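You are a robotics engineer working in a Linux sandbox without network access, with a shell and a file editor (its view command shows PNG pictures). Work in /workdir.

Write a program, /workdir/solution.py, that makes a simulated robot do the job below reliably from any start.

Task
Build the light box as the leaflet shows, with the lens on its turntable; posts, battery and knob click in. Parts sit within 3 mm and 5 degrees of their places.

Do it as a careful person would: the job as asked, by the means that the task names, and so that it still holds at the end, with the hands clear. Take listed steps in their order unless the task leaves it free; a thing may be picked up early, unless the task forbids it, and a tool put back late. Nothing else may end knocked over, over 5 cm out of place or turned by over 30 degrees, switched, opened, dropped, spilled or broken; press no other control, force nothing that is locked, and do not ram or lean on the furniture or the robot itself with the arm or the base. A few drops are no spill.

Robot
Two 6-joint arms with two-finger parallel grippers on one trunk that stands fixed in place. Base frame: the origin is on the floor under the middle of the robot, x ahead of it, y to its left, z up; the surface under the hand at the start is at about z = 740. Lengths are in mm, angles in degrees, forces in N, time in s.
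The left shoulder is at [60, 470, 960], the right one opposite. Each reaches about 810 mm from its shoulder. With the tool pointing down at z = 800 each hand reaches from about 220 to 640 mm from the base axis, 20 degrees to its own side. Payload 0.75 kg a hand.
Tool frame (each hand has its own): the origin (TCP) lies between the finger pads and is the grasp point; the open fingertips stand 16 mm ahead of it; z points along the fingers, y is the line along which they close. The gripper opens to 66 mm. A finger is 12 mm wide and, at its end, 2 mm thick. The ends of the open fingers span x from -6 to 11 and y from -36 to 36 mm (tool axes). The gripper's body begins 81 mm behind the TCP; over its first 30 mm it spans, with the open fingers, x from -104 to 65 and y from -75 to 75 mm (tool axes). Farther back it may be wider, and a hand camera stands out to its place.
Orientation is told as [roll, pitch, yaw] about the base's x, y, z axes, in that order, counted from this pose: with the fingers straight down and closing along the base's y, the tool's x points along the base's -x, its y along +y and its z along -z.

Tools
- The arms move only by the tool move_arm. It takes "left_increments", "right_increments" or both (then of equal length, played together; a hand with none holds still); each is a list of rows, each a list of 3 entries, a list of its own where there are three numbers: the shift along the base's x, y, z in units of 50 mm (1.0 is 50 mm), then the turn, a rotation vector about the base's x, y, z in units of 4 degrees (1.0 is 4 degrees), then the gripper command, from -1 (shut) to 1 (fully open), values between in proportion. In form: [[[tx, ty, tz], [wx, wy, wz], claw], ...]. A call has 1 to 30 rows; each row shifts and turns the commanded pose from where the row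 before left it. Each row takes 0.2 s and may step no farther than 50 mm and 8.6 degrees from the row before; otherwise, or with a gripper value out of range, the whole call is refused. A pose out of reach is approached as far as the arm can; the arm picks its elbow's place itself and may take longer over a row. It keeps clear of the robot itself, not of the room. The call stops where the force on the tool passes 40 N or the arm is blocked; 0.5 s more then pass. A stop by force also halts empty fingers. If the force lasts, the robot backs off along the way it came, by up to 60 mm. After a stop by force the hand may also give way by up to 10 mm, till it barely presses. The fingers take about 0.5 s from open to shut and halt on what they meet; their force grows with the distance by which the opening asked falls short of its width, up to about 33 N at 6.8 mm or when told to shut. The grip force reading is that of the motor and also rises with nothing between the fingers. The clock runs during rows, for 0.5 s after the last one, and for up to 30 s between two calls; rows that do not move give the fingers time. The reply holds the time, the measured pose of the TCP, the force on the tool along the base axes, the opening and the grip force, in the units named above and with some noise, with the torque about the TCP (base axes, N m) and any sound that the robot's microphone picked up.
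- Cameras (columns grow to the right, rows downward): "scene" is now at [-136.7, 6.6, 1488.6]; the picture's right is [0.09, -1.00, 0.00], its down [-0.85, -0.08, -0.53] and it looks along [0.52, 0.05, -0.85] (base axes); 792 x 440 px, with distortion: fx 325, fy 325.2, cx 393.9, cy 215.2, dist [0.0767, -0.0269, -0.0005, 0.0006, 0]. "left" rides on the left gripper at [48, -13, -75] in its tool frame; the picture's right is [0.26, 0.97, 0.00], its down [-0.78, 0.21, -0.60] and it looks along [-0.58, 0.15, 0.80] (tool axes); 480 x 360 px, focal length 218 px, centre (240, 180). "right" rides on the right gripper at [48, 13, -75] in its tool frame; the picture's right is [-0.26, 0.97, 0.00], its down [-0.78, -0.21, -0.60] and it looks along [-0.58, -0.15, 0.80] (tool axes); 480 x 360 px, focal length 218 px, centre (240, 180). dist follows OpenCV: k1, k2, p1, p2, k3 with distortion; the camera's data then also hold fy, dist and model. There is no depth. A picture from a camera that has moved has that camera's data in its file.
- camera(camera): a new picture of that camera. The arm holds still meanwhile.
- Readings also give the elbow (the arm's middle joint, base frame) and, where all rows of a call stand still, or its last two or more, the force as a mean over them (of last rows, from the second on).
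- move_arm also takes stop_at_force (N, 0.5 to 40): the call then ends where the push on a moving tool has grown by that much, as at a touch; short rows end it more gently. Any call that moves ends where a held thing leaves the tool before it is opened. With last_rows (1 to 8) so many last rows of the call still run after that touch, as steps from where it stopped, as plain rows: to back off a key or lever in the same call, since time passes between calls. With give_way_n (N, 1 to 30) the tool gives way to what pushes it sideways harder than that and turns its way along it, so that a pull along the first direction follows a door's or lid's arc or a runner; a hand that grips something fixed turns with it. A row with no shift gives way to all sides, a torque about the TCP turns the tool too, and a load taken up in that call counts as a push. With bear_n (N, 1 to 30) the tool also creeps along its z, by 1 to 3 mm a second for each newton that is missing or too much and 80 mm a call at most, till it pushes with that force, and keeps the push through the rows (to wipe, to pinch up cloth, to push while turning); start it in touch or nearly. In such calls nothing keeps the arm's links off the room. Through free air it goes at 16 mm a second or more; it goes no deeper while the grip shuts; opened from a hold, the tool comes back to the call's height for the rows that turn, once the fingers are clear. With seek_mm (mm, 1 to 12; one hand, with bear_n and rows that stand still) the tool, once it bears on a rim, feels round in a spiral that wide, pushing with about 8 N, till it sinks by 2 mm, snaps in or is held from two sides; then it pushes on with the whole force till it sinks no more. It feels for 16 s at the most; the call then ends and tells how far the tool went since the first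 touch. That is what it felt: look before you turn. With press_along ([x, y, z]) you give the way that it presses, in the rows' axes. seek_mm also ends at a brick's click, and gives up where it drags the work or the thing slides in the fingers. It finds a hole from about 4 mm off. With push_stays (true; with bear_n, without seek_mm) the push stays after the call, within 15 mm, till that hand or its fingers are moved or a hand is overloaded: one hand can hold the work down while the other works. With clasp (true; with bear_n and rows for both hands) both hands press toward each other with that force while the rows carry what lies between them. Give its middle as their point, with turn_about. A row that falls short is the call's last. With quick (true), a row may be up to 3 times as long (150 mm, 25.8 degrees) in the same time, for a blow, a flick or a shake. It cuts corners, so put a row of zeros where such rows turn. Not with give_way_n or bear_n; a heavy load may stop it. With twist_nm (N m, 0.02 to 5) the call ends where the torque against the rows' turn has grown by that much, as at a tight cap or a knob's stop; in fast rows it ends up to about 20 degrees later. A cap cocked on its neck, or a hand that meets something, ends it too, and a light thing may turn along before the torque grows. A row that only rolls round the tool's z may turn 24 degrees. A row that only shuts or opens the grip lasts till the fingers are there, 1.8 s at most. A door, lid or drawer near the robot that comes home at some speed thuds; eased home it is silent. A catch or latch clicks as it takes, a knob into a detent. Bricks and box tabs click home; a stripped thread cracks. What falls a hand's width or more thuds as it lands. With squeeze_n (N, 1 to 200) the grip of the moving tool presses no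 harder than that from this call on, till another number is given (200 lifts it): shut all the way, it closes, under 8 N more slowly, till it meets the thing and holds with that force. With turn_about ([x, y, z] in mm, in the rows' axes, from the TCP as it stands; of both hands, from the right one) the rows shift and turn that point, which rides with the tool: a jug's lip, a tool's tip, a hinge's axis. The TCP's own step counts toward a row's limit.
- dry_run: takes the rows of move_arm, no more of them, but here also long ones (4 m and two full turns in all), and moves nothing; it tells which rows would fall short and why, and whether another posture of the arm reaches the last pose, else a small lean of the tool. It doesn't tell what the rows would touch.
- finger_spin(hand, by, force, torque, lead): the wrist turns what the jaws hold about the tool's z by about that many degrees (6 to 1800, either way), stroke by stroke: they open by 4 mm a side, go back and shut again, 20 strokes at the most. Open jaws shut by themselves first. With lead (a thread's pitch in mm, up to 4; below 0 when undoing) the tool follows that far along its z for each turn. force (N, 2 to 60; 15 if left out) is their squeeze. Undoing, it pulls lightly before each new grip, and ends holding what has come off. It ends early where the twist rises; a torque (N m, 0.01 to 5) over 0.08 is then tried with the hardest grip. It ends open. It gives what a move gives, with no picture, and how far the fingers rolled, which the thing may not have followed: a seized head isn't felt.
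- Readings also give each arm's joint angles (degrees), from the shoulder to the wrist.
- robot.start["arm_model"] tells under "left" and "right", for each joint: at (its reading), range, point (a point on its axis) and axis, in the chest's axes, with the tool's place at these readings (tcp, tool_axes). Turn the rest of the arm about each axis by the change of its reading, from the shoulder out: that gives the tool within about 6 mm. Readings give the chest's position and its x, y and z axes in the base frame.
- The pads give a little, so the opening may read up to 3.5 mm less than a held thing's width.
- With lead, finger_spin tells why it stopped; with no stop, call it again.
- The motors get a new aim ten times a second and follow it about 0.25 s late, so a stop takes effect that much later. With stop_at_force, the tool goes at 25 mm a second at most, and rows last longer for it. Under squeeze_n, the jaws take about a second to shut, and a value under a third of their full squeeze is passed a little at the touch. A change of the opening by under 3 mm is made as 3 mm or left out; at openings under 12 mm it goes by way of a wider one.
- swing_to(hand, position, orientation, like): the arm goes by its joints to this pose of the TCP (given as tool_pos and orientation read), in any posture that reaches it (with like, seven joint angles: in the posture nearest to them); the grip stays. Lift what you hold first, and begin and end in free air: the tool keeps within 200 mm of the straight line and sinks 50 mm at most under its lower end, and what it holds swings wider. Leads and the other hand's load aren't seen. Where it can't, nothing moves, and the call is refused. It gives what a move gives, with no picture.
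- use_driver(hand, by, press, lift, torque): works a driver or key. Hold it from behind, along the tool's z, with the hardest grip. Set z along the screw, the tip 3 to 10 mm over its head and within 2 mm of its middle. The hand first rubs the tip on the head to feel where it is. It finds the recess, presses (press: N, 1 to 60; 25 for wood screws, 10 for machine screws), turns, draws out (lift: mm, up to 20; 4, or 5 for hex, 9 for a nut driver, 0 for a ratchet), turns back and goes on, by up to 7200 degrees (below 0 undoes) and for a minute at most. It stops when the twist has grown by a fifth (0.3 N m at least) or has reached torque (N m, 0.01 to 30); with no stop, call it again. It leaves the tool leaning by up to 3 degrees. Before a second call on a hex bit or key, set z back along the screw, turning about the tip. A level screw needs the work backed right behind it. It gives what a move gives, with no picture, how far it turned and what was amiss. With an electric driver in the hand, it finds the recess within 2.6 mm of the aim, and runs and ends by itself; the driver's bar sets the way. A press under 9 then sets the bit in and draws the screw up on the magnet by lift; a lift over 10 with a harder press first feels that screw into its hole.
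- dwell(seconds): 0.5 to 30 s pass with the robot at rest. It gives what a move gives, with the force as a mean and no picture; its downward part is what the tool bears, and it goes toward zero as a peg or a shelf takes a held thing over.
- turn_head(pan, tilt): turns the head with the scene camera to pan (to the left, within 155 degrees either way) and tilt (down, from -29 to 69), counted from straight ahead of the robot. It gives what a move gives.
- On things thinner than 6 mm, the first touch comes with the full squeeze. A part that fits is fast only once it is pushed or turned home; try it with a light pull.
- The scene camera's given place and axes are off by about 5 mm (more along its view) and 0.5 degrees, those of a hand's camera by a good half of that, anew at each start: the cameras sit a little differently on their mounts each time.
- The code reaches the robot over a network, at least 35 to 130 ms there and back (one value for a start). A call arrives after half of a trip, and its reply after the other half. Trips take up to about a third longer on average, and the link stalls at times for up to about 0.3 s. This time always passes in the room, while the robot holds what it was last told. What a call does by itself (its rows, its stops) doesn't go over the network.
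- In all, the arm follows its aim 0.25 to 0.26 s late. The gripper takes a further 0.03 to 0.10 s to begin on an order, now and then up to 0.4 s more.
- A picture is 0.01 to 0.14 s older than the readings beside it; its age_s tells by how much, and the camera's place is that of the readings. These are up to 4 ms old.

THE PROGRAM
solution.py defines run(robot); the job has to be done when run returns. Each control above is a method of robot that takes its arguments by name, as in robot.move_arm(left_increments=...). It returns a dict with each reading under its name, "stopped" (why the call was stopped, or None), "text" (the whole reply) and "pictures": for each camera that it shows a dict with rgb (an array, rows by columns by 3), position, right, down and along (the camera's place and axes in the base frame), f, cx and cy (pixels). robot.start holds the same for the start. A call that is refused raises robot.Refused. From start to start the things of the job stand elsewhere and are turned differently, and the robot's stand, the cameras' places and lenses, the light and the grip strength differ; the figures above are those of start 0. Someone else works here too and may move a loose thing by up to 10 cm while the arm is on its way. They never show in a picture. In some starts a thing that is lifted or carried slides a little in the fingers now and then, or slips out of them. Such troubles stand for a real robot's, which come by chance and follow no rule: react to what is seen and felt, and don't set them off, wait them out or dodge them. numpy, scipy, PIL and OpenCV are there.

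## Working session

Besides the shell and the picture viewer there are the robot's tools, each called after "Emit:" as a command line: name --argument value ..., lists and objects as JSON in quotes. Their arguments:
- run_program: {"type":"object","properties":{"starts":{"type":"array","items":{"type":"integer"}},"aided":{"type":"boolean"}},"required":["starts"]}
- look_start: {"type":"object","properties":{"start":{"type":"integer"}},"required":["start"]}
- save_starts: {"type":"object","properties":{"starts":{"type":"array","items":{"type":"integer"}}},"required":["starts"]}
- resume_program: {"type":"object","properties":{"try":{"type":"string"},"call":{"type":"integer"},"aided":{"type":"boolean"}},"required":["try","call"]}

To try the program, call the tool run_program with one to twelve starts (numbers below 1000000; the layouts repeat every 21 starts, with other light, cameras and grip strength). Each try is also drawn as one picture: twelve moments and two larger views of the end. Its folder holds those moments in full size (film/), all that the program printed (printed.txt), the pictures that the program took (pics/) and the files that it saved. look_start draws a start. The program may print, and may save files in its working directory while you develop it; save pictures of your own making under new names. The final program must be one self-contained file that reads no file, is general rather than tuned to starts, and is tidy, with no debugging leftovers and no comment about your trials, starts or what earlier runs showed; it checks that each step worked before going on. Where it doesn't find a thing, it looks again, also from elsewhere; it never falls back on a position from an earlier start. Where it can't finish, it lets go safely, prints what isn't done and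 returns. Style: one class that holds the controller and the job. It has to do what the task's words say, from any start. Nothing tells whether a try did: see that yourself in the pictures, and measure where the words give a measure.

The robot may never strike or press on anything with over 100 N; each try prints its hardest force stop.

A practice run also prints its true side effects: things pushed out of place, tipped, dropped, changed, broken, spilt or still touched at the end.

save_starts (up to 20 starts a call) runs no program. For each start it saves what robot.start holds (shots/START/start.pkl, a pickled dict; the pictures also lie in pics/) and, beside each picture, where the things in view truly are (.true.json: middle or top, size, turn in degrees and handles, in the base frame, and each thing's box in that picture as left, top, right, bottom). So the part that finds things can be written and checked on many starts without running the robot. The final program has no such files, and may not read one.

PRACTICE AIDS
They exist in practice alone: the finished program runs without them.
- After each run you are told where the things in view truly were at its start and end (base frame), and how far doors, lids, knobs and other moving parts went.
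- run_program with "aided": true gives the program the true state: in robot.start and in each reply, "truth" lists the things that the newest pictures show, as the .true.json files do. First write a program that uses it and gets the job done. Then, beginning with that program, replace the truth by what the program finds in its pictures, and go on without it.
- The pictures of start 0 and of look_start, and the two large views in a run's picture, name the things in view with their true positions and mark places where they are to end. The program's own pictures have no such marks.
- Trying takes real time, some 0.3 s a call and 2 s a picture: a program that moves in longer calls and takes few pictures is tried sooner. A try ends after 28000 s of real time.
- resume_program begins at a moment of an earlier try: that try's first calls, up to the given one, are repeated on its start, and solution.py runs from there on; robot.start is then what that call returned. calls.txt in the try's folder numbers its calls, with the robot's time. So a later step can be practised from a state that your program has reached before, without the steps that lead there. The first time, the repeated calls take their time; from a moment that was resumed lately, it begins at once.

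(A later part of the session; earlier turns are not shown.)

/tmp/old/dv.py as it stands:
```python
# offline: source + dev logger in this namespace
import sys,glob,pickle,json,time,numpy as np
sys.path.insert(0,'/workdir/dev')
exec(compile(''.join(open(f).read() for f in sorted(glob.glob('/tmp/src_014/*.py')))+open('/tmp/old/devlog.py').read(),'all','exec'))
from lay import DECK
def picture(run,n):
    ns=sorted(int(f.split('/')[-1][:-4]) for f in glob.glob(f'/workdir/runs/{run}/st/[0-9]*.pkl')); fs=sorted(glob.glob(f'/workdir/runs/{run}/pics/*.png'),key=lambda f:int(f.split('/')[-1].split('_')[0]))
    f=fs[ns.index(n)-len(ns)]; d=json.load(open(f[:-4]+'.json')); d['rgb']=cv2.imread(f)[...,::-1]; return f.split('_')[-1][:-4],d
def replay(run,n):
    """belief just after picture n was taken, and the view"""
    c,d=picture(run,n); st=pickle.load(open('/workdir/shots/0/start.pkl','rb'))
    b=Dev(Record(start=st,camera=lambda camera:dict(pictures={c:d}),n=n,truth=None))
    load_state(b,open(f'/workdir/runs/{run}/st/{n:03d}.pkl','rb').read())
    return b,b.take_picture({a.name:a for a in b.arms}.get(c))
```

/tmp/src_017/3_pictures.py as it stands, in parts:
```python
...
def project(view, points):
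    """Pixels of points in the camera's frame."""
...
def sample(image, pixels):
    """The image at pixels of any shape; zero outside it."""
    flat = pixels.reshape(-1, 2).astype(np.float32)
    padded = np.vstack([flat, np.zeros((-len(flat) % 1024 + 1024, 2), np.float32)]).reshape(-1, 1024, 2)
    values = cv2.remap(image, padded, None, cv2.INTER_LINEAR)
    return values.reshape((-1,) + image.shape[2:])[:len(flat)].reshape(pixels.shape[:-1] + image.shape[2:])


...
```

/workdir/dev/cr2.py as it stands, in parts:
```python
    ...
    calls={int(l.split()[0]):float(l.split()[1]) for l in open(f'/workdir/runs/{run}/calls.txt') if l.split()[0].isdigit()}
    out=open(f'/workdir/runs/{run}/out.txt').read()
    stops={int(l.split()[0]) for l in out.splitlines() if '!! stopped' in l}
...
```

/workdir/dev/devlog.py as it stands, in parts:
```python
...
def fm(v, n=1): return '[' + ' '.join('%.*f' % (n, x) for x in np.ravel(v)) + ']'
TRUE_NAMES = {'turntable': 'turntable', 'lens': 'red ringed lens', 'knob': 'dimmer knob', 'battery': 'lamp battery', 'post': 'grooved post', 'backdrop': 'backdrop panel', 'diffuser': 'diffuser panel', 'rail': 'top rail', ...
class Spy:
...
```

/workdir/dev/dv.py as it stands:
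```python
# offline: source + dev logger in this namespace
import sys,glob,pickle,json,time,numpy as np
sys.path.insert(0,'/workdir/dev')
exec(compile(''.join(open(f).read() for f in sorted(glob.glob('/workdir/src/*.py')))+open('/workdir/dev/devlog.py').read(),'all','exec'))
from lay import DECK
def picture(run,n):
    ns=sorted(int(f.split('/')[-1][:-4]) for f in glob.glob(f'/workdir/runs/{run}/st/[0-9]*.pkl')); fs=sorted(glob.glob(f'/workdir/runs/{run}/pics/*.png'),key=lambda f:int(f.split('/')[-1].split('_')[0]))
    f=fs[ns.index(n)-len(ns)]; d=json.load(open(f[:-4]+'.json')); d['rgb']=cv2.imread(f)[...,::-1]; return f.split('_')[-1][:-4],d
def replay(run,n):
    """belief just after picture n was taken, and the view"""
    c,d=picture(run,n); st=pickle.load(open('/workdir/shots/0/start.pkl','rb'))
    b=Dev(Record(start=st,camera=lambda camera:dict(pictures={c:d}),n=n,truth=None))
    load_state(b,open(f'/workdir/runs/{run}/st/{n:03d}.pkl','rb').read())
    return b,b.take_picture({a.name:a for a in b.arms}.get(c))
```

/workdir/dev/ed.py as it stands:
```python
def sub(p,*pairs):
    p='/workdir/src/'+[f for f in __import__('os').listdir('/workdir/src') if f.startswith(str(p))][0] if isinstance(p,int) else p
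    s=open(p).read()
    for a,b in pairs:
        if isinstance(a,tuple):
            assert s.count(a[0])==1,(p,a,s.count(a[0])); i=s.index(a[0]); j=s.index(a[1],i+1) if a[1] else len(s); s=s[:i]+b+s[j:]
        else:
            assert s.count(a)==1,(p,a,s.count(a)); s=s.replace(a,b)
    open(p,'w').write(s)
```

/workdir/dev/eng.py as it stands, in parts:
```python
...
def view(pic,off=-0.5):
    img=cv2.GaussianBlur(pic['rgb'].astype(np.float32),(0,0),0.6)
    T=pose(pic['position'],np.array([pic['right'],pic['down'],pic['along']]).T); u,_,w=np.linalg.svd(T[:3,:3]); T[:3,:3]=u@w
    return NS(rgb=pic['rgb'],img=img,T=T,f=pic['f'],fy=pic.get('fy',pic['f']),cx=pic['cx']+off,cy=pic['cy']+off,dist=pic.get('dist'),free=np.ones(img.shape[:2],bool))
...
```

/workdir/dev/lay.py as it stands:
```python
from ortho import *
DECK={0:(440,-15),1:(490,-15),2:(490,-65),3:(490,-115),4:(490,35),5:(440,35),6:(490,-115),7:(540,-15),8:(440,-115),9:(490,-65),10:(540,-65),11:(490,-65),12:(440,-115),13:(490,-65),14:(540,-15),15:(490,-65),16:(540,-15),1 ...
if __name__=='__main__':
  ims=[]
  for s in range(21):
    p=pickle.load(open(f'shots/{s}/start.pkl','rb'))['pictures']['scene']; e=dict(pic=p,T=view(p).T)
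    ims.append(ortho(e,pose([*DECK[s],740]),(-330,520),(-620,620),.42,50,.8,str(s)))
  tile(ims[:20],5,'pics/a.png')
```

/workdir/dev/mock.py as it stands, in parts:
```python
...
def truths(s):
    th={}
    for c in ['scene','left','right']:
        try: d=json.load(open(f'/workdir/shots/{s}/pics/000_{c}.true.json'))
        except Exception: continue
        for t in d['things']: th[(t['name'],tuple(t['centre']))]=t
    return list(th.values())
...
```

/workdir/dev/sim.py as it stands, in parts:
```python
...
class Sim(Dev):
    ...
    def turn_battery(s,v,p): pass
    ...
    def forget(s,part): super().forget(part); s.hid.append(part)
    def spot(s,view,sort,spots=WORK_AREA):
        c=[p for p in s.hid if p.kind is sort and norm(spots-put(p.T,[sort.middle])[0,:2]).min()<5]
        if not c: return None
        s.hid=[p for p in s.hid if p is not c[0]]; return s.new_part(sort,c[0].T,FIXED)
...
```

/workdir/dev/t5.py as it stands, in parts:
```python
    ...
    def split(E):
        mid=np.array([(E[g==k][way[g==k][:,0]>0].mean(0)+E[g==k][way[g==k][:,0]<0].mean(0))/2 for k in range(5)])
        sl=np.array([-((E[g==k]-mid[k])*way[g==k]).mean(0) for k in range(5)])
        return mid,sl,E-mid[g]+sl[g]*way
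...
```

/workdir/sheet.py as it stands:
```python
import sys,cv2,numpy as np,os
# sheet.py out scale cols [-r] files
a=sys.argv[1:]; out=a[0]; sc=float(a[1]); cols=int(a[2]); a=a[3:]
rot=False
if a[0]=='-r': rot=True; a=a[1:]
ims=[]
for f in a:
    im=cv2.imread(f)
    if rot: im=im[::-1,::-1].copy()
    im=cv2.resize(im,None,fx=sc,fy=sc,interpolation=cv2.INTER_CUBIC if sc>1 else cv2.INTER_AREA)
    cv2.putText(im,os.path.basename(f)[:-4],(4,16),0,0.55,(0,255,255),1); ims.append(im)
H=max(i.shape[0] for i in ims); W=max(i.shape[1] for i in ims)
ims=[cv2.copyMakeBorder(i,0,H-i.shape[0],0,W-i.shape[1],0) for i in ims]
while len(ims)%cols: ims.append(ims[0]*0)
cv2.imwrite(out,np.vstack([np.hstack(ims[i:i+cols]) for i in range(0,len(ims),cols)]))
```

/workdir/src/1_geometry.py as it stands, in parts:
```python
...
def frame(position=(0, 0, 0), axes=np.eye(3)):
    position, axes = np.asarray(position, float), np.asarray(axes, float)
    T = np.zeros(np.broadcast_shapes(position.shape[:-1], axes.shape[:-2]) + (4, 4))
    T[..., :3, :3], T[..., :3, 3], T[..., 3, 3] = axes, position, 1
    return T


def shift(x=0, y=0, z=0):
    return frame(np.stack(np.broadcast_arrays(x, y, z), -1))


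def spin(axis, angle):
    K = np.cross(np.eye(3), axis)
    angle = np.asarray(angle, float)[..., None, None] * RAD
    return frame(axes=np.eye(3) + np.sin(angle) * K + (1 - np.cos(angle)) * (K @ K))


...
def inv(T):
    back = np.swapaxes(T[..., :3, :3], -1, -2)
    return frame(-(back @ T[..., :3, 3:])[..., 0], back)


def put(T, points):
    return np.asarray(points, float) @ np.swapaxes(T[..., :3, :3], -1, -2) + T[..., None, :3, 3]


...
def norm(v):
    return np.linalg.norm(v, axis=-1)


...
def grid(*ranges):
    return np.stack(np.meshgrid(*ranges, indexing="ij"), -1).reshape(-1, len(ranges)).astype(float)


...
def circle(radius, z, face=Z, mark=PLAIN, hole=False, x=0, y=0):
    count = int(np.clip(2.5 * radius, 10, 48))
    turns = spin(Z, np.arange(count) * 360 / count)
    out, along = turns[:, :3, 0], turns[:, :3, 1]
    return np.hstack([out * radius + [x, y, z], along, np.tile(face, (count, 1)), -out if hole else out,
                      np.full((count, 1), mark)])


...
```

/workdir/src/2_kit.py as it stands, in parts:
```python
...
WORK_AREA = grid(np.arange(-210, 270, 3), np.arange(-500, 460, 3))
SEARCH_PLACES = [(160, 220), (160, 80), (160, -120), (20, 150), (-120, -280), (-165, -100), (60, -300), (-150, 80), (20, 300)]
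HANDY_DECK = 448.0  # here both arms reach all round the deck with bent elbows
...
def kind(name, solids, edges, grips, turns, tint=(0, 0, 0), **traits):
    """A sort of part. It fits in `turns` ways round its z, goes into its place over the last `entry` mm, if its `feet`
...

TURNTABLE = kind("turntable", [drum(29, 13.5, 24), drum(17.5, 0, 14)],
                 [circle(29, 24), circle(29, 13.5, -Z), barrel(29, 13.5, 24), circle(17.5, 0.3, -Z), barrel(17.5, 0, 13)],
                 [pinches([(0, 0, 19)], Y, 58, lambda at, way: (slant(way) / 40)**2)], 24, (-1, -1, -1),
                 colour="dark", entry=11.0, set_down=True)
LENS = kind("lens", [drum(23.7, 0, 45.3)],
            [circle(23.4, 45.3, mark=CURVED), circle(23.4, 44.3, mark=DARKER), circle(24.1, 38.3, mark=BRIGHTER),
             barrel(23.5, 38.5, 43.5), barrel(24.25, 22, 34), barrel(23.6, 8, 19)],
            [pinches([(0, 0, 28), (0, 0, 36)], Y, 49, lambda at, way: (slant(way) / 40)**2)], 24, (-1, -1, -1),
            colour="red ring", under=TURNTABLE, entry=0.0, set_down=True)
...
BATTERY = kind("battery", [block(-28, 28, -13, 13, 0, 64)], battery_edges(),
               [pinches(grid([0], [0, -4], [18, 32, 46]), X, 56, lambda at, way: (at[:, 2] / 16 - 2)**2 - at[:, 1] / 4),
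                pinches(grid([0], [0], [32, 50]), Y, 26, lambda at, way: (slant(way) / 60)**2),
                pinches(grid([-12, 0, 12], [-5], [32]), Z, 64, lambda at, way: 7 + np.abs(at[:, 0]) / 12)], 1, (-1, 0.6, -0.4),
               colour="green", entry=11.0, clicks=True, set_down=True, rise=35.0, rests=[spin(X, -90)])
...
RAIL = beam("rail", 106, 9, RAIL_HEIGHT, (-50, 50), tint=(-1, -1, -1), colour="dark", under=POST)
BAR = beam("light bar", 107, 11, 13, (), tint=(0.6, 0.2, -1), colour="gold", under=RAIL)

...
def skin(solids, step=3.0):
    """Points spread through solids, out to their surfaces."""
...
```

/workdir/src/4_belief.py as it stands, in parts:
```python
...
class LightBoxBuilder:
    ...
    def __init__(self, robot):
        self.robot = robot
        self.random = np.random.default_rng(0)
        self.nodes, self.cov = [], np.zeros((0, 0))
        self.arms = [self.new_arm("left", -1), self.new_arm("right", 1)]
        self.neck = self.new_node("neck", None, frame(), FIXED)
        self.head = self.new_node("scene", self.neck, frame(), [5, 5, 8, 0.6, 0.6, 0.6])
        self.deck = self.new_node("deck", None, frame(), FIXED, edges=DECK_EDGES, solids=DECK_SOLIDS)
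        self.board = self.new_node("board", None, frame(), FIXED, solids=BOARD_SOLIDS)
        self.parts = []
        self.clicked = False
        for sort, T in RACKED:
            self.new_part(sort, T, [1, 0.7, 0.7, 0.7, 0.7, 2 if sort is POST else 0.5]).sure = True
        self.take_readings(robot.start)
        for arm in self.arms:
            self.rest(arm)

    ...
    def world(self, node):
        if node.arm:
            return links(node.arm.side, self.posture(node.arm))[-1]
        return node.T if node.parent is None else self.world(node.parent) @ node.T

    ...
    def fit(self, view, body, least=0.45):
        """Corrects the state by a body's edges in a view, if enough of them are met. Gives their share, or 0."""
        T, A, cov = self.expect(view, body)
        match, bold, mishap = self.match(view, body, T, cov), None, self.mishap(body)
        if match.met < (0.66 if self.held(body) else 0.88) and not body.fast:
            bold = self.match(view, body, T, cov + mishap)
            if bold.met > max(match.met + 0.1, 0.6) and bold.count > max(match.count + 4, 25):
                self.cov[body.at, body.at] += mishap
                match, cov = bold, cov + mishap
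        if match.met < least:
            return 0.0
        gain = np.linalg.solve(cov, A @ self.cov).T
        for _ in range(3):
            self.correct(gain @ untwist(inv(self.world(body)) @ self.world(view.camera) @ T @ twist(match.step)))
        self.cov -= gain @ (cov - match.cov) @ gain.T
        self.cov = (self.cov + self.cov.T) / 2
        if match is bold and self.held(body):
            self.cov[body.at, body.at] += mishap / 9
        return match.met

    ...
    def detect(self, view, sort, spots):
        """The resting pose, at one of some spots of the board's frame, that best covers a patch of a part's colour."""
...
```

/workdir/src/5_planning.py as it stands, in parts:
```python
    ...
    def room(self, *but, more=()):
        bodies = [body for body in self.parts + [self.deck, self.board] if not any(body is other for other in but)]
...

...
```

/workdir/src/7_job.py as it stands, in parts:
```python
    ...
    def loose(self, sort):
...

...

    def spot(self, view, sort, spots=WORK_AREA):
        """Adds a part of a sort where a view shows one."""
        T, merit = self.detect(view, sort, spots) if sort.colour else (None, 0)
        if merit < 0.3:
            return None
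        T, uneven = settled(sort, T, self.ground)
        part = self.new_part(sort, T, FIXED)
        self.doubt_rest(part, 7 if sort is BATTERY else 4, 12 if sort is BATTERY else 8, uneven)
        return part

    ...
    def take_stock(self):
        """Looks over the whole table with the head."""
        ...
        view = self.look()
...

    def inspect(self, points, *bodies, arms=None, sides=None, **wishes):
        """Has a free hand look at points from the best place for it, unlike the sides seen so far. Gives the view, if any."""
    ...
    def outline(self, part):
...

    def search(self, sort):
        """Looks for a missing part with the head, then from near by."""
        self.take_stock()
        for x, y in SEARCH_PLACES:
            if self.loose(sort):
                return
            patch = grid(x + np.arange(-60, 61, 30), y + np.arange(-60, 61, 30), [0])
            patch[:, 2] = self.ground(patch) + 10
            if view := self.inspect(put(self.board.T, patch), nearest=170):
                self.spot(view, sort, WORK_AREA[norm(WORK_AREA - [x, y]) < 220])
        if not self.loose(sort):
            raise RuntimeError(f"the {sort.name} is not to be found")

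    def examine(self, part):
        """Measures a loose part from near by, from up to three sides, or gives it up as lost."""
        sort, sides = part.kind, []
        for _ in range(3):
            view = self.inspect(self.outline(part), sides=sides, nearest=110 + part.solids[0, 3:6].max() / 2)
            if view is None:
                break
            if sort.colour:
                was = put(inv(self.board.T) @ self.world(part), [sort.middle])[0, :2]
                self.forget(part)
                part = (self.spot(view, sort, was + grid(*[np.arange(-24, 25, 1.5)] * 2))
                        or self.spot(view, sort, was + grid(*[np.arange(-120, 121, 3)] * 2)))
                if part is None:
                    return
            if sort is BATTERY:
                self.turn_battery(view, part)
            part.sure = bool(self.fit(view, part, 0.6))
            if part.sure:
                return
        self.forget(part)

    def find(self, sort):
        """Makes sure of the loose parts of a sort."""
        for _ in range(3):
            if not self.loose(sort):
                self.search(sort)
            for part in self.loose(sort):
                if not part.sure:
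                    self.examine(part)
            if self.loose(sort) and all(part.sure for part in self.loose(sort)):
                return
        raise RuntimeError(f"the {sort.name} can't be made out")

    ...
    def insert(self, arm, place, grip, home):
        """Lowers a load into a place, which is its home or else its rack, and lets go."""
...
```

View /tmp/o.png

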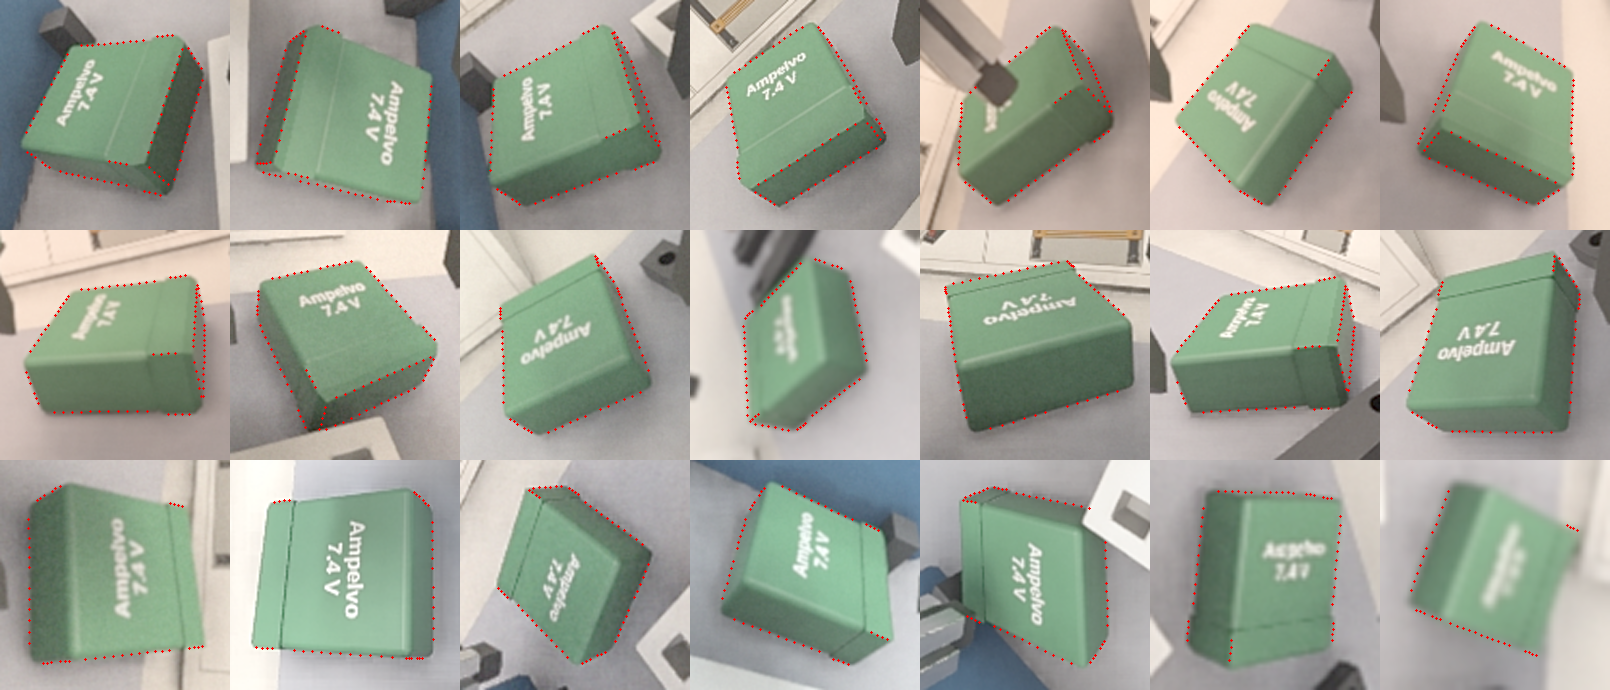

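```bash
cd /workdir/dev; python3 - <<'E'
from ed import sub
sub(4,("room = self.room(body, more=[(eye @ T, body.solids)])","room = self.room(body, more=[(eye @ T, body.solids)] * (len(body.solids) > 1))"))
E
cat > /tmp/tt.py <<'E'
import sys; sys.path.insert(0,'/workdir/dev')
from dv import *
import dv,mock,re; dv.log=lambda *a:None
ims=[]; names={'turntable':'turntable','lens':'red ringed lens','knob':'dimmer knob','battery':'lamp battery','rail':'top rail','light bar':'light bar'}
for run in sorted(glob.glob('/workdir/runs/01[467]_start*')):
    run=run.split('/')[-1]; L=int(run.split('start')[1])%21
    ns=[int(l.split()[0]) for l in open(f'/workdir/runs/{run}/out.txt') if 'detect' in l][:1]
    if not ns: continue
    try: b,v=replay(run,ns[0])
    except Exception as e: print(run,e); continue
    for p in b.parts: p.solids=p.kind.solids
    b.fit(v,b.deck); b.look=lambda *a:v; b.park=lambda *a:None; M=[]
    dv.log=lambda *a:M.append(a); b.take_stock(); tr=mock.truths(L); o=''
    ms=[m[2] for m in M if m[0]=='detect' and float(m[2])>=.3]
    for p,m in zip([p for p in b.parts if p.kind.colour],ms):
        c=put(p.T,[p.kind.middle])[0,:2]+DECK[L]; e=min([norm(c-t['centre'][:2]) for t in tr if t['name']==names[p.name]]+[999])
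        o+=' %s%s:%.0f%s'%(p.name[:3],m[1:],e,'!!' if e>20 else '')
    print(run,'L%d'%L,o)
    t=[t for t in tr if t['name']=='turntable'][0]; px=project(v,put(inv(b.world(v.camera))@b.board.T,[np.r_[np.array(t['centre'][:2])-DECK[L],-10]]))[0]
    ims.append(cv2.resize(cv2.getRectSubPix(np.ascontiguousarray(v.image[...,::-1]).astype(np.uint8),(60,60),tuple(map(float,px))),(180,180),interpolation=cv2.INTER_CUBIC)); cv2.putText(ims[-1],'L%d'%L,(3,14),0,.5,(0,0,255),1)
while len(ims)%9: ims.append(ims[0]*0)
cv2.imwrite('/tmp/o.png',np.vstack([np.hstack(ims[i:i+9]) for i in range(0,len(ims),9)]))
E
OMP_NUM_THREADS=1 python3 /tmp/tt.py
```

```text
014_start0 list index out of range
014_start1 list index out of range
014_start12 list index out of range
014_start14 list index out of range
014_start17 list index out of range
014_start18 list index out of range
014_start20 list index out of range
014_start3 list index out of range
014_start5 list index out of range
014_start7 list index out of range
014_start8 list index out of range
014_start9 list index out of range
016_start10 L10  len.54:21!! lig.90:3 lig.94:0 bat.71:8 rai.88:1 rai.86:1 tur.72:1
016_start19 L19  len.51:18 lig.93:0 lig.95:1 bat.73:8 rai.89:3 rai.86:2 tur.67:4
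016_start4 L4  len.55:18 lig.93:3 lig.94:2 bat.84:5 rai.82:3 rai.80:2 tur.56:4
017_start63 L0  len.48:15 lig.92:0 lig.93:1 bat.73:3 kno.80:1 rai.91:3 rai.91:2 tur.75:1
017_start65 L2  len.45:30!! lig.91:2 lig.95:0 bat.86:5 kno.81:1 rai.85:3 rai.84:3 tur.67:5
017_start66 L3  len.44:29!! lig.92:3 lig.94:1 bat.75:7 kno.78:1 rai.91:3 rai.79:3 tur.63:361!!
017_start69 L6  len.38:17 lig.92:3 lig.88:3 bat.85:1 kno.76:2 rai.84:4 rai.84:3 tur.61:7
017_start70 L7  len.55:19 lig.88:1 lig.92:3 bat.71:3 kno.75:1 rai.89:1 rai.85:2 tur.83:1
017_start72 L9  len.53:14 lig.84:5 lig.80:13 bat.76:2 kno.79:2 rai.87:1 rai.87:1 tur.72:2
017_start73 L10  len.60:17 lig.90:1 lig.93:0 bat.71:8 rai.91:1 rai.90:3 tur.77:1
017_start75 L12  len.40:142!! lig.67:4 lig.54:8 bat.32:458!! kno.41:431!! rai.57:4 rai.57:327!! tur.48:219!!
017_start77 L14  len.56:17 lig.92:0 lig.92:3 bat.83:6 kno.82:1 rai.91:6 rai.89:3
017_start79 L16  len.47:17 lig.89:1 lig.83:1 bat.80:3 kno.77:1 rai.85:3 rai.83:2 tur.45:282!!
017_start80 L17  len.36:504!! lig.93:2 lig.96:1 bat.77:5 kno.32:499!! rai.90:1 rai.88:1 tur.63:0
017_start82 L19  len.53:29!! lig.93:0 lig.95:3 bat.73:5 rai.90:3 rai.88:4 tur.72:4
```

View /tmp/o.png

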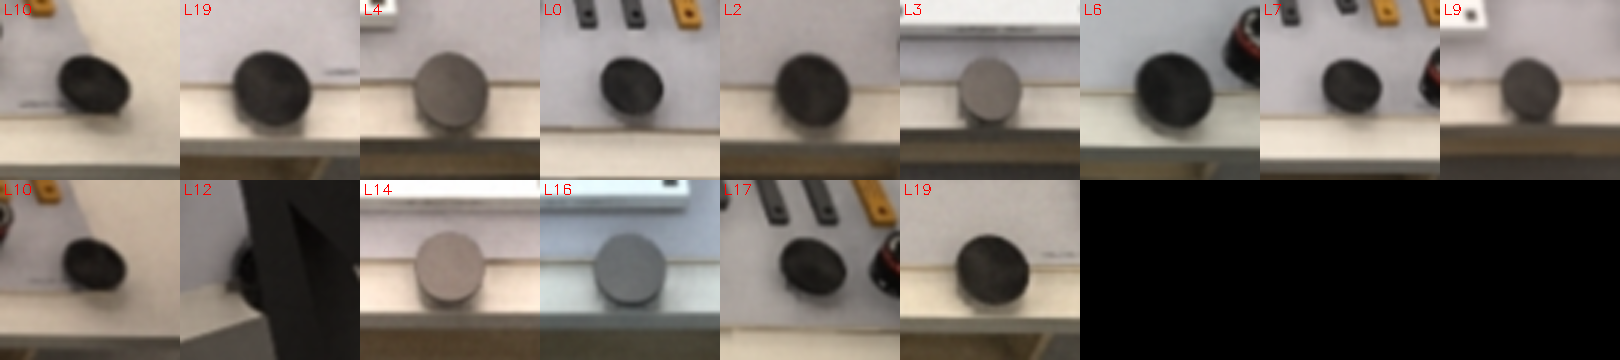

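```bash
cd /workdir; ls runs/017_start75/pics | head -3; ls runs/017_start75/st | head -4; head -14 runs/017_start75/out.txt | cut -c1-150; python3 sheet.py /tmp/o2.png 1 2 runs/017_start75/pics/00[0-9]_scene.png runs/017_start80/pics/006_scene.png runs/017_start66/pics/006_scene.png
```

```text
000_left.json
000_left.png
000_right.json
004.pkl
005.pkl
008.pkl
010.pkl
   4     7  fit scene deck n235 met1.00 chi1 [-0.7 1.5 -0.0 0.4 -0.3 0.2] sd[1.05 0.32 1.41 0.28 0.20 0.17] 
   4     7  > take_stock
   5     7   fit scene deck n235 met1.00 chi0 [0.1 -0.0 -0.2 0.1 -0.0 0.0] sd[0.78 0.24 1.06 0.22 0.16 0.12] 
   5     7   detect lens 0.41 [-96.0 -392.0 2.6] yaw0
   5     7   detect light bar 0.91 [60.0 -365.0 -13.5] yaw0
   5     7   detect light bar 0.93 [57.0 -311.0 -13.5] yaw0
   5     7   detect battery 0.70 [180.0 -32.0 -7.0] yaw122
   5     7   detect knob 0.78 [189.0 -134.0 -11.0] yaw0
   5     7   detect rail 0.91 [57.0 -203.0 -14.0] yaw0
   5     7   detect rail 0.84 [63.0 -419.0 -22.0] yaw5
   5     7   detect turntable 0.66 [-150.0 -218.0 -1.2] yaw0
   5     7  > calibrate left
   5     7   way left [51 39 58 3 50 -139] 2
   8    21   fit left fingers n45 met0.84 chi1 [2.3 -0.1 -0.9 0.0 -0.0 0.1] sd[0.11 0.09 0.34 0.19 0.20 0.14] 
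```

```bash
cd /workdir/dev; python3 - <<'E'
from ed import sub
sub(3,('''def facing(eye''','''def borders(pixels, margin):
    """Pixels at a margin round the hull of each set of pixels, with their shares of its length."""
    ways = spin(Z, np.arange(0, 360, 11.25))[:, :2, 0]
    corners = np.take_along_axis(pixels, (pixels @ ways[::2].T).argmax(1)[..., None], 1)
    sides = np.roll(corners, -1, 1) - corners
    points = corners + margin[:, None, None] * ways[1::2] + np.linspace(0.125, 0.875, 4)[:, None, None, None] * sides
    lengths = norm(sides) + 0.4 * margin[:, None]
    return points, lengths / lengths.sum(1, keepdims=True) / 4


def facing(eye'''),
('''        return (np.maximum(dark, red) * cv2.dilate(red, np.ones((view.span, view.span)))).astype(np.float32)
''','''        filled = cv2.morphologyEx(np.maximum(dark, red), cv2.MORPH_CLOSE, np.ones((view.span // 10 * 2 + 1,) * 2))
        return (filled * np.minimum(2 * cv2.dilate(red, np.ones((view.span | 1,) * 2)), 1)).astype(np.float32)
'''))
sub(4,(("        for rest in sort.rests:\n            body","        return best, most"),'''        for rest in sort.rests:
            solid = sort.solids[0]
            middle, floor = put(rest, [sort.middle])[0], put(rest, skin(sort.solids))[:, 2].min()
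            rest = shift(-middle[0], -middle[1], -floor) @ rest
            body = put(rest, skin([solid - [0, 0, 0, 1.5, 1.5, 1.5, 0]], 5))
            inside, size = body[self.random.permutation(len(body))[:48]], np.abs(body[:, :2]).max()
            hull = circle(solid[3], 0)[::3, :3] if solid[6] else grid([-1, 1], [-1, 1], [0]) * solid[3:6]
            hull = put(rest, np.vstack([hull + solid[:3] + way * solid[5] * Z for way in (-1, 1)]))
            lit = sample(layers, project(view, put(to_camera, spots + body.mean(0))))[:, 0]
            near = spots[np.argsort(-lit)[:min(2500, (lit > 0.15).sum())]]
            for yaw in [0] if solid[6] and abs(rest[2, 2]) > 0.9 else np.arange(0, 180, 300 / (size + 10)):
                poses = to_camera @ frame(near) @ spin(Z, yaw)
                within = sample(layers, project(view, put(poses, inside))).mean(1)
                around, shares = borders(project(view, put(poses, hull)), 1 + 4 * view.focal[0] / norm(poses[:, :3, 3]))
                without = (sample(layers, around) * shares[..., None]).sum((0, 2))
                merit = within[:, 0] / np.maximum(within[:, 1], 0.7) - without[:, 0] / np.maximum(without[:, 1], 0.3)
                if len(near) and merit.max() > most:
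                    best, most = frame(near[merit.argmax()]) @ spin(Z, yaw) @ rest, merit.max()
'''))
E
sed -i 's/^for run in .*/for run in sorted(glob.glob("\/workdir\/runs\/01[67]_start*")):/' /tmp/tt.py; sed -i "s/    f=fs\[ns.index(n)-len(ns)\]/    fs=fs[3:] if len(fs)>len(ns) and '000_' in fs[0] else fs; f=fs[ns.index(n)]/" dv.py; time OMP_NUM_THREADS=1 python3 /tmp/tt.py;  OMP_NUM_THREADS=1 python3 /tmp/bat3.py | cut -c1-50 | paste - -
```

```text
016_start10 L10  len.77:1 lig.92:3 lig.95:3 bat.96:4 rai.91:6 rai.90:3 tur.76:3
016_start19 L19  len.84:2 lig.94:4 lig.97:3 bat.95:1 rai.93:3 rai.86:4 tur.67:4
016_start4 L4  len.89:5 lig.94:3 lig.95:5 bat.94:9 rai.84:9 rai.83:3 tur.57:6
017_start63 L0  len.76:1 lig.92:0 lig.94:3 bat.93:3 kno.90:1 rai.93:3 rai.91:3 tur.75:4
017_start65 L2  len.74:4 lig.92:5 lig.95:0 bat.97:5 kno.89:1 rai.90:3 rai.85:6 tur.69:6
017_start66 L3  len.68:4 lig.94:3 lig.94:1 bat.96:6 kno.92:1 rai.94:3 rai.88:4 tur.39:318!!
017_start69 L6  len.64:3 lig.93:4 lig.91:2 bat.97:4 kno.93:2 rai.89:9 rai.87:3 tur.59:6
017_start70 L7  len.91:5 lig.89:3 lig.93:3 bat.94:5 kno.85:1 rai.92:1 rai.85:6 tur.90:5
017_start72 L9  len.83:2 lig.85:5 lig.82:13 bat.93:4 kno.89:2 rai.93:6 rai.88:1 tur.72:4
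017_start73 L10  len.83:1 lig.90:0 lig.94:12 bat.97:4 rai.95:6 rai.91:3 tur.84:3
017_start75 L12  len.56:3 lig.93:7 lig.93:3 bat.96:6 kno.90:1 rai.95:9 rai.89:3 tur.67:2
017_start77 L14  len.80:2 lig.94:9 lig.94:3 bat.94:8 kno.92:2 rai.94:9 rai.90:4
017_start79 L16  len.78:3 lig.90:3 lig.81:1 bat.95:5 kno.88:3 rai.89:3 rai.85:3 tur.37:2
017_start80 L17  len.58:3 lig.97:2 lig.97:1 bat.97:5 kno.91:1 rai.93:4 rai.90:3 tur.67:4
017_start82 L19  len.87:2 lig.94:4 lig.97:3 bat.96:4 rai.94:9 rai.88:6 tur.77:4
69 116 met 0.76 n88 [62.7 149.0 -7.1] yaw 75 up [0	69 119 met 0.69 n88 [63.5 149.1 -7.0] yaw 76 up [-
69 127 met 0.84 n88 [62.4 149.9 -7.3] yaw 75 up [0	65 180 met 0.85 n88 [153.2 16.5 -7.1] yaw -17 up [
65 200 met 0.82 n83 [150.3 -17.8 -7.4] yaw 13 up [	79 302 met 1.00 n70 [156.2 -117.1 -7.3] yaw 85 up 
79 299 met 1.00 n88 [156.7 -118.1 -7.2] yaw 85 up 	79 304 met 0.69 n88 [154.7 -118.5 -7.2] yaw 88 up 
80 171 met 0.92 n88 [153.7 -111.1 -7.5] yaw 11 up 	82 223 met 0.95 n71 [162.5 -146.9 -8.6] yaw 156 up
82 243 met 0.81 n72 [144.5 -136.8 -7.2] yaw 158 up	75 122 met 0.92 n71 [179.0 -30.2 -8.0] yaw -144 up
70 257 met 0.86 n85 [153.7 -145.3 -7.4] yaw 133 up	70 255 met 0.97 n71 [153.2 -144.8 -7.1] yaw 133 up
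73 221 met 0.96 n67 [169.0 -102.6 -8.4] yaw -163 u	63 212 met 1.00 n67 [162.0 138.9 -7.0] yaw 178 up 
63 234 met 0.99 n71 [158.4 120.3 -7.4] yaw -166 up	72 275 met 0.69 n59 [76.5 155.1 -8.1] yaw 179 up [
72 296 met 0.82 n63 [94.6 141.9 -5.3] yaw -153 up 	79 338 met 0.91 n70 [133.8 -120.6 -7.0] yaw 58 up 
82 246 met 0.96 n67 [144.1 -138.2 -7.0] yaw 159 up	
real	1m58.135s
user	1m59.533s
sys	0m3.128s
```

```bash
cd /workdir/dev; python3 - <<'E'
from ed import sub
sub(3,("lengths = norm(sides) + 0.4 * margin[:, None]","lengths = np.minimum(norm(sides), 8 * margin[:, None]) + 0.3 * margin[:, None]"))
sub(2,("SEARCH_PLACES = [(160, 220), (160, 80), (160, -120), (20, 150), (-120, -280), (-165, -100), (60, -300), (-150, 80), (20, 300)]",
'''SEARCH_PLACES = [(160, 220), (160, 80), (160, -120), (20, 150), (120, 360), (-20, 300), (60, -300), (-150, 80),
                 (-120, -320), (-165, -180), (-165, -40)]'''))
sub(4,("        self.parts = []\n","        self.parts, self.illusions = [], []\n"))
sub(7,('''        T, merit = self.detect(view, sort, spots) if sort.colour else (None, 0)
''','''        for other, place in self.illusions:
            spots = spots[(norm(spots - place) > 30) | (other is not sort)]
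        T, merit = self.detect(view, sort, spots) if sort.colour and len(spots) else (None, 0)
'''),
("        for x, y in SEARCH_PLACES:\n","        for x, y in SEARCH_PLACES[::-1 if sort is TURNTABLE or sort is LENS else 1]:\n"),
('''        if not self.loose(sort):
            raise RuntimeError(f"the {sort.name} is not to be found")''','''        if not self.loose(sort):
            self.illusions = []
            raise RuntimeError(f"the {sort.name} is not to be found")'''),
(("        sort, sides = part.kind, []\n        for _ in range(3):\n            view = self.inspect(self.outline(part), sides","    def find(self"),'''        sort, sides = part.kind, []
        was = put(inv(self.board.T) @ self.world(part), [sort.middle])[0, :2]
        for _ in range(3):
            view = self.inspect(self.outline(part), sides=sides, nearest=110 + part.solids[0, 3:6].max() / 2)
            if view is None:
                break
            if sort.colour:
                self.forget(part)
                found = (self.spot(view, sort, was + grid(*[np.arange(-24, 25, 1.5)] * 2), 0.5)
                         or self.spot(view, sort, was + grid(*[np.arange(-120, 121, 3)] * 2), 0.4))
                if found is None:
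                    continue
                part = found
            if sort is BATTERY:
                self.turn_battery(view, part)
            part.sure = bool(self.fit(view, part, 0.6))
            if part.sure:
                return
        self.forget(part)
        self.illusions.append((sort, was))

'''),
("def spot(self, view, sort, spots=WORK_AREA):","def spot(self, view, sort, spots=WORK_AREA, least=0.3):"),("        if merit < 0.3:","        if merit < least:"),
("        for _ in range(3):\n            if not self.loose(sort):\n                self.search(sort)","        for _ in range(5):\n            if not self.loose(sort):\n                self.search(sort)"))
sub('/workdir/dev/sim.py',("def spot(s,view,sort,spots=WORK_AREA):","def spot(s,view,sort,spots=WORK_AREA,least=0):"))
E
cd ..; for s in 69 70 72 79 82 65; do echo == $s; grep -A16 "> draw_deck" runs/017_start$s/out.txt | grep -E "shove|gap" | head -4 | sed -E 's/ +/ /g' | cut -c1-130;  grep "shove" runs/017_start$s/out.txt | tail -n +3 | head -6 | sed -E 's/ +/ /g' | cut -c1-130; done 2>/dev/null | head -64
```

```text
== 69
 54 107 slide right [496.0 -110.7 828.1] short [1.3 -0.7 4.5] F [2 2 1] gap 66.0 
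 56 110 slide right [495.9 -110.7 796.1] short [0.9 1.2 2.0] F [-4 -4 1] gap 66.0 
 57 111 gap right 0 -> 56.0
 59 113 shove [-25.0 0.0 0.0] gone [-16.3 -7.0 0.0] F [17 8 -3] deck [-14.7 -6.0 0.0 -0.0 -0.0 0.6]
 63 116 shove [-9.2 6.7 -0.0] gone [-0.2 -0.2 0.2] F [14 6 -4] deck [-24.7 -9.3 0.0 -0.0 0.0 1.3]
 65 117 shove [-9.3 6.6 -0.0] gone [-0.2 -0.3 0.2] F [17 6 -3] deck [-24.9 -9.2 0.0 -0.0 0.0 1.3]
 67 119 shove [-9.2 6.5 -0.0] gone [-0.2 -0.4 0.3] F [16 5 -3] deck [-24.9 -9.4 0.0 -0.0 0.0 1.4]
 69 120 shove [-9.2 6.6 -0.0] gone [-0.1 -0.2 0.2] F [18 6 -3] deck [-25.0 -9.3 0.1 -0.0 0.0 1.4]
 71 122 shove [-9.2 6.6 -0.0] gone [-1.8 -0.3 0.2] F [18 4 -2] deck [-26.9 -9.4 0.1 -0.0 0.0 1.5]
 73 123 shove [-7.8 6.6 -0.0] gone [-0.0 -0.3 0.3] F [17 3 -2] deck [-27.1 -9.3 0.0 -0.0 0.0 1.5]
== 70
 60 134 slide right [533.2 -29.6 827.1] short [1.4 -0.2 -1.1] F [-6 -5 0] gap 66.0 
 62 137 slide right [541.6 -21.0 797.5] short [-0.2 1.0 -0.3] F [-7 -7 2] gap 66.0 
 63 138 gap right 0 -> 56.4
 65 140 shove [-25.0 -0.1 0.0] gone [-16.9 -9.8 -1.6] F [15 12 -1] deck [-15.0 -9.3 0.0 -0.0 -0.0 1.5]
 69 143 shove [-23.4 8.7 -0.0] gone [-9.3 -3.7 0.2] F [14 7 -1] deck [-36.1 -19.6 0.0 -0.0 0.0 5.6]
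 71 145 shove [-21.7 12.4 0.0] gone [-5.9 -1.2 0.2] F [14 5 -4] deck [-41.1 -21.1 0.0 -0.0 0.0 6.4]
 73 147 shove [-20.1 14.5 0.0] gone [-0.9 0.2 -0.1] F [16 6 -3] deck [-42.0 -21.0 0.0 -0.0 0.0 6.4]
 75 148 shove [-19.5 14.4 0.0] gone [-0.7 -0.3 0.1] F [16 6 -3] deck [-42.4 -21.3 -0.0 -0.0 0.0 6.5]
 77 150 shove [-19.2 14.7 0.0] gone [-1.8 0.1 0.3] F [16 6 -3] deck [-43.7 -21.3 0.0 -0.0 0.0 6.6]
 79 152 shove [-18.2 14.6 0.0] gone [-1.0 0.0 -0.1] F [16 6 -3] deck [-45.0 -21.1 -0.0 -0.0 0.0 6.4]
== 72
 57 118 slide right [488.7 -65.2 827.5] short [-1.4 -0.5 -0.5] F [-7 -5 0] gap 65.9 
 60 122 slide right [491.1 -62.0 795.7] short [3.7 1.6 4.1] F [-3 -3 2] gap 65.9 
 61 123 gap right 0 -> 56.7
 63 125 shove [-25.0 0.0 -0.0] gone [-17.2 -9.8 -0.0] F [14 8 -3] deck [-16.9 -8.8 0.0 0.0 -0.0 1.4]
 67 128 shove [-11.5 7.4 -0.0] gone [-1.5 -0.6 -0.0] F [14 8 -4] deck [-23.2 -10.9 0.0 -0.0 0.0 2.4]
 69 129 shove [-10.5 7.8 -0.0] gone [-0.1 -0.5 -0.0] F [16 8 -3] deck [-23.4 -11.2 -0.0 -0.0 0.0 2.4]
 71 131 shove [-10.3 8.0 0.0] gone [-0.2 0.0 0.4] F [15 6 -2] deck [-23.2 -11.0 -0.0 -0.0 0.0 2.4]
 73 132 shove [-10.4 7.9 0.0] gone [-0.3 -0.4 0.0] F [16 7 -2] deck [-23.9 -10.8 -0.1 -0.0 0.0 2.3]
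 75 134 shove [-9.9 7.7 0.0] gone [0.1 -0.4 0.6] F [17 5 -0] deck [-23.1 -11.4 -0.0 0.0 0.0 2.5]
 77 135 shove [-10.5 8.2 0.0] gone [-0.1 -0.3 0.1] F [17 6 -2] deck [-23.5 -11.2 -0.0 0.0 0.0 2.5]
== 79
 62 136 slide right [535.7 -25.4 827.5] short [2.2 1.8 1.0] F [-7 -6 1] gap 65.7 
 66 142 slide right [543.9 -16.7 797.8] short [0.9 2.1 1.9] F [-9 -7 1] gap 65.7 
 67 143 gap right 0 -> 55.8
 69 145 shove [-25.0 -0.1 -0.0] gone [-15.2 -10.0 0.2] F [16 11 -1] deck [-15.4 -9.2 0.0 -0.0 -0.0 1.4]
 73 148 shove [-22.6 10.6 0.0] gone [-8.9 -4.5 -0.1] F [15 8 -1] deck [-36.4 -24.2 0.0 -0.0 0.0 8.3]
 75 150 shove [-20.3 14.6 0.0] gone [-4.6 -0.5 0.3] F [15 6 -3] deck [-40.3 -24.8 0.1 -0.0 0.0 8.6]
 77 152 shove [-19.2 16.0 -0.0] gone [-1.0 -0.4 0.0] F [17 8 -4] deck [-41.5 -25.1 0.1 -0.0 0.0 8.7]
 79 153 shove [-18.8 16.5 -0.0] gone [-0.2 -0.3 0.2] F [13 4 -4] deck [-41.8 -25.2 0.1 -0.0 0.0 8.7]
 81 155 shove [-18.7 16.6 -0.0] gone [-5.1 2.3 0.2] F [16 5 -2] deck [-47.1 -22.6 0.1 -0.0 0.0 9.7]
 83 156 shove [-16.1 15.9 -0.0] gone [-0.0 0.0 -0.0] F [0 -10 6] deck [-47.4 -22.7 0.1 -0.0 0.0 9.7]
== 82
 61 136 slide right [535.3 -75.8 825.6] short [0.4 0.2 2.3] F [-8 -6 0] gap 65.9 
 64 140 slide right [541.1 -69.8 794.8] short [1.3 0.6 1.1] F [-7 -6 1] gap 65.9 
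 65 141 gap right 0 -> 56.6
 67 143 shove [-25.0 -0.1 -0.0] gone [-15.9 -13.3 0.3] F [16 8 0] deck [-15.6 -12.1 0.0 -0.0 -0.0 5.3]
 71 147 shove [-22.9 9.9 -0.0] gone [-10.2 -3.3 0.1] F [16 6 -2] deck [-40.6 -20.4 0.0 -0.0 0.0 7.2]
 73 148 shove [-20.5 14.1 -0.0] gone [-8.2 0.6 0.2] F [14 6 -2] deck [-48.5 -20.4 0.0 -0.0 0.0 8.1]
 75 150 shove [-15.0 14.1 -0.0] gone [0.2 -0.1 0.2] F [16 6 -2] deck [-47.9 -20.6 0.1 0.0 -0.0 8.2]
 77 152 shove [-15.4 14.2 -0.0] gone [-0.3 0.2 -0.1] F [15 4 -2] deck [-48.7 -20.2 0.1 0.0 -0.0 8.1]
 79 154 shove [-14.9 13.9 -0.0] gone [-0.1 -0.3 0.3] F [16 4 -1] deck [-48.5 -20.5 0.1 0.0 -0.0 8.2]
 81 156 shove [-14.9 14.1 -0.0] gone [-0.1 -0.1 0.0] F [16 4 -1] deck [-49.0 -20.2 0.1 0.0 -0.0 8.1]
== 65
 79 161 slide right [496.4 -68.6 829.0] short [0.3 0.7 2.5] F [-7 -6 1] gap 66.0 
 81 164 slide right [499.3 -65.4 797.3] short [-1.2 -0.6 -0.7] F [-5 -4 1] gap 66.0 
 82 166 gap right 0 -> 56.4
 84 167 shove [-25.0 0.2 -0.0] gone [-17.8 -9.1 -0.1] F [14 8 0] deck [-17.7 -10.1 0.0 0.0 0.0 1.9]
 88 170 shove [-12.2 7.8 -0.0] gone [-1.6 -0.9 0.3] F [16 8 -3] deck [-22.0 -11.6 0.0 0.0 0.0 2.3]
 90 172 shove [-11.1 8.1 -0.0] gone [-0.5 -0.6 0.3] F [17 8 -3] deck [-22.4 -11.7 0.0 0.0 0.0 2.3]
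 92 173 shove [-10.9 8.1 0.0] gone [-0.1 -0.2 0.3] F [17 6 -3] deck [-22.3 -11.6 0.0 0.0 0.0 2.3]
 94 174 shove [-11.0 8.1 0.0] gone [-0.5 -0.5 0.3] F [18 7 -3] deck [-22.7 -11.7 0.0 0.0 0.0 2.4]
```

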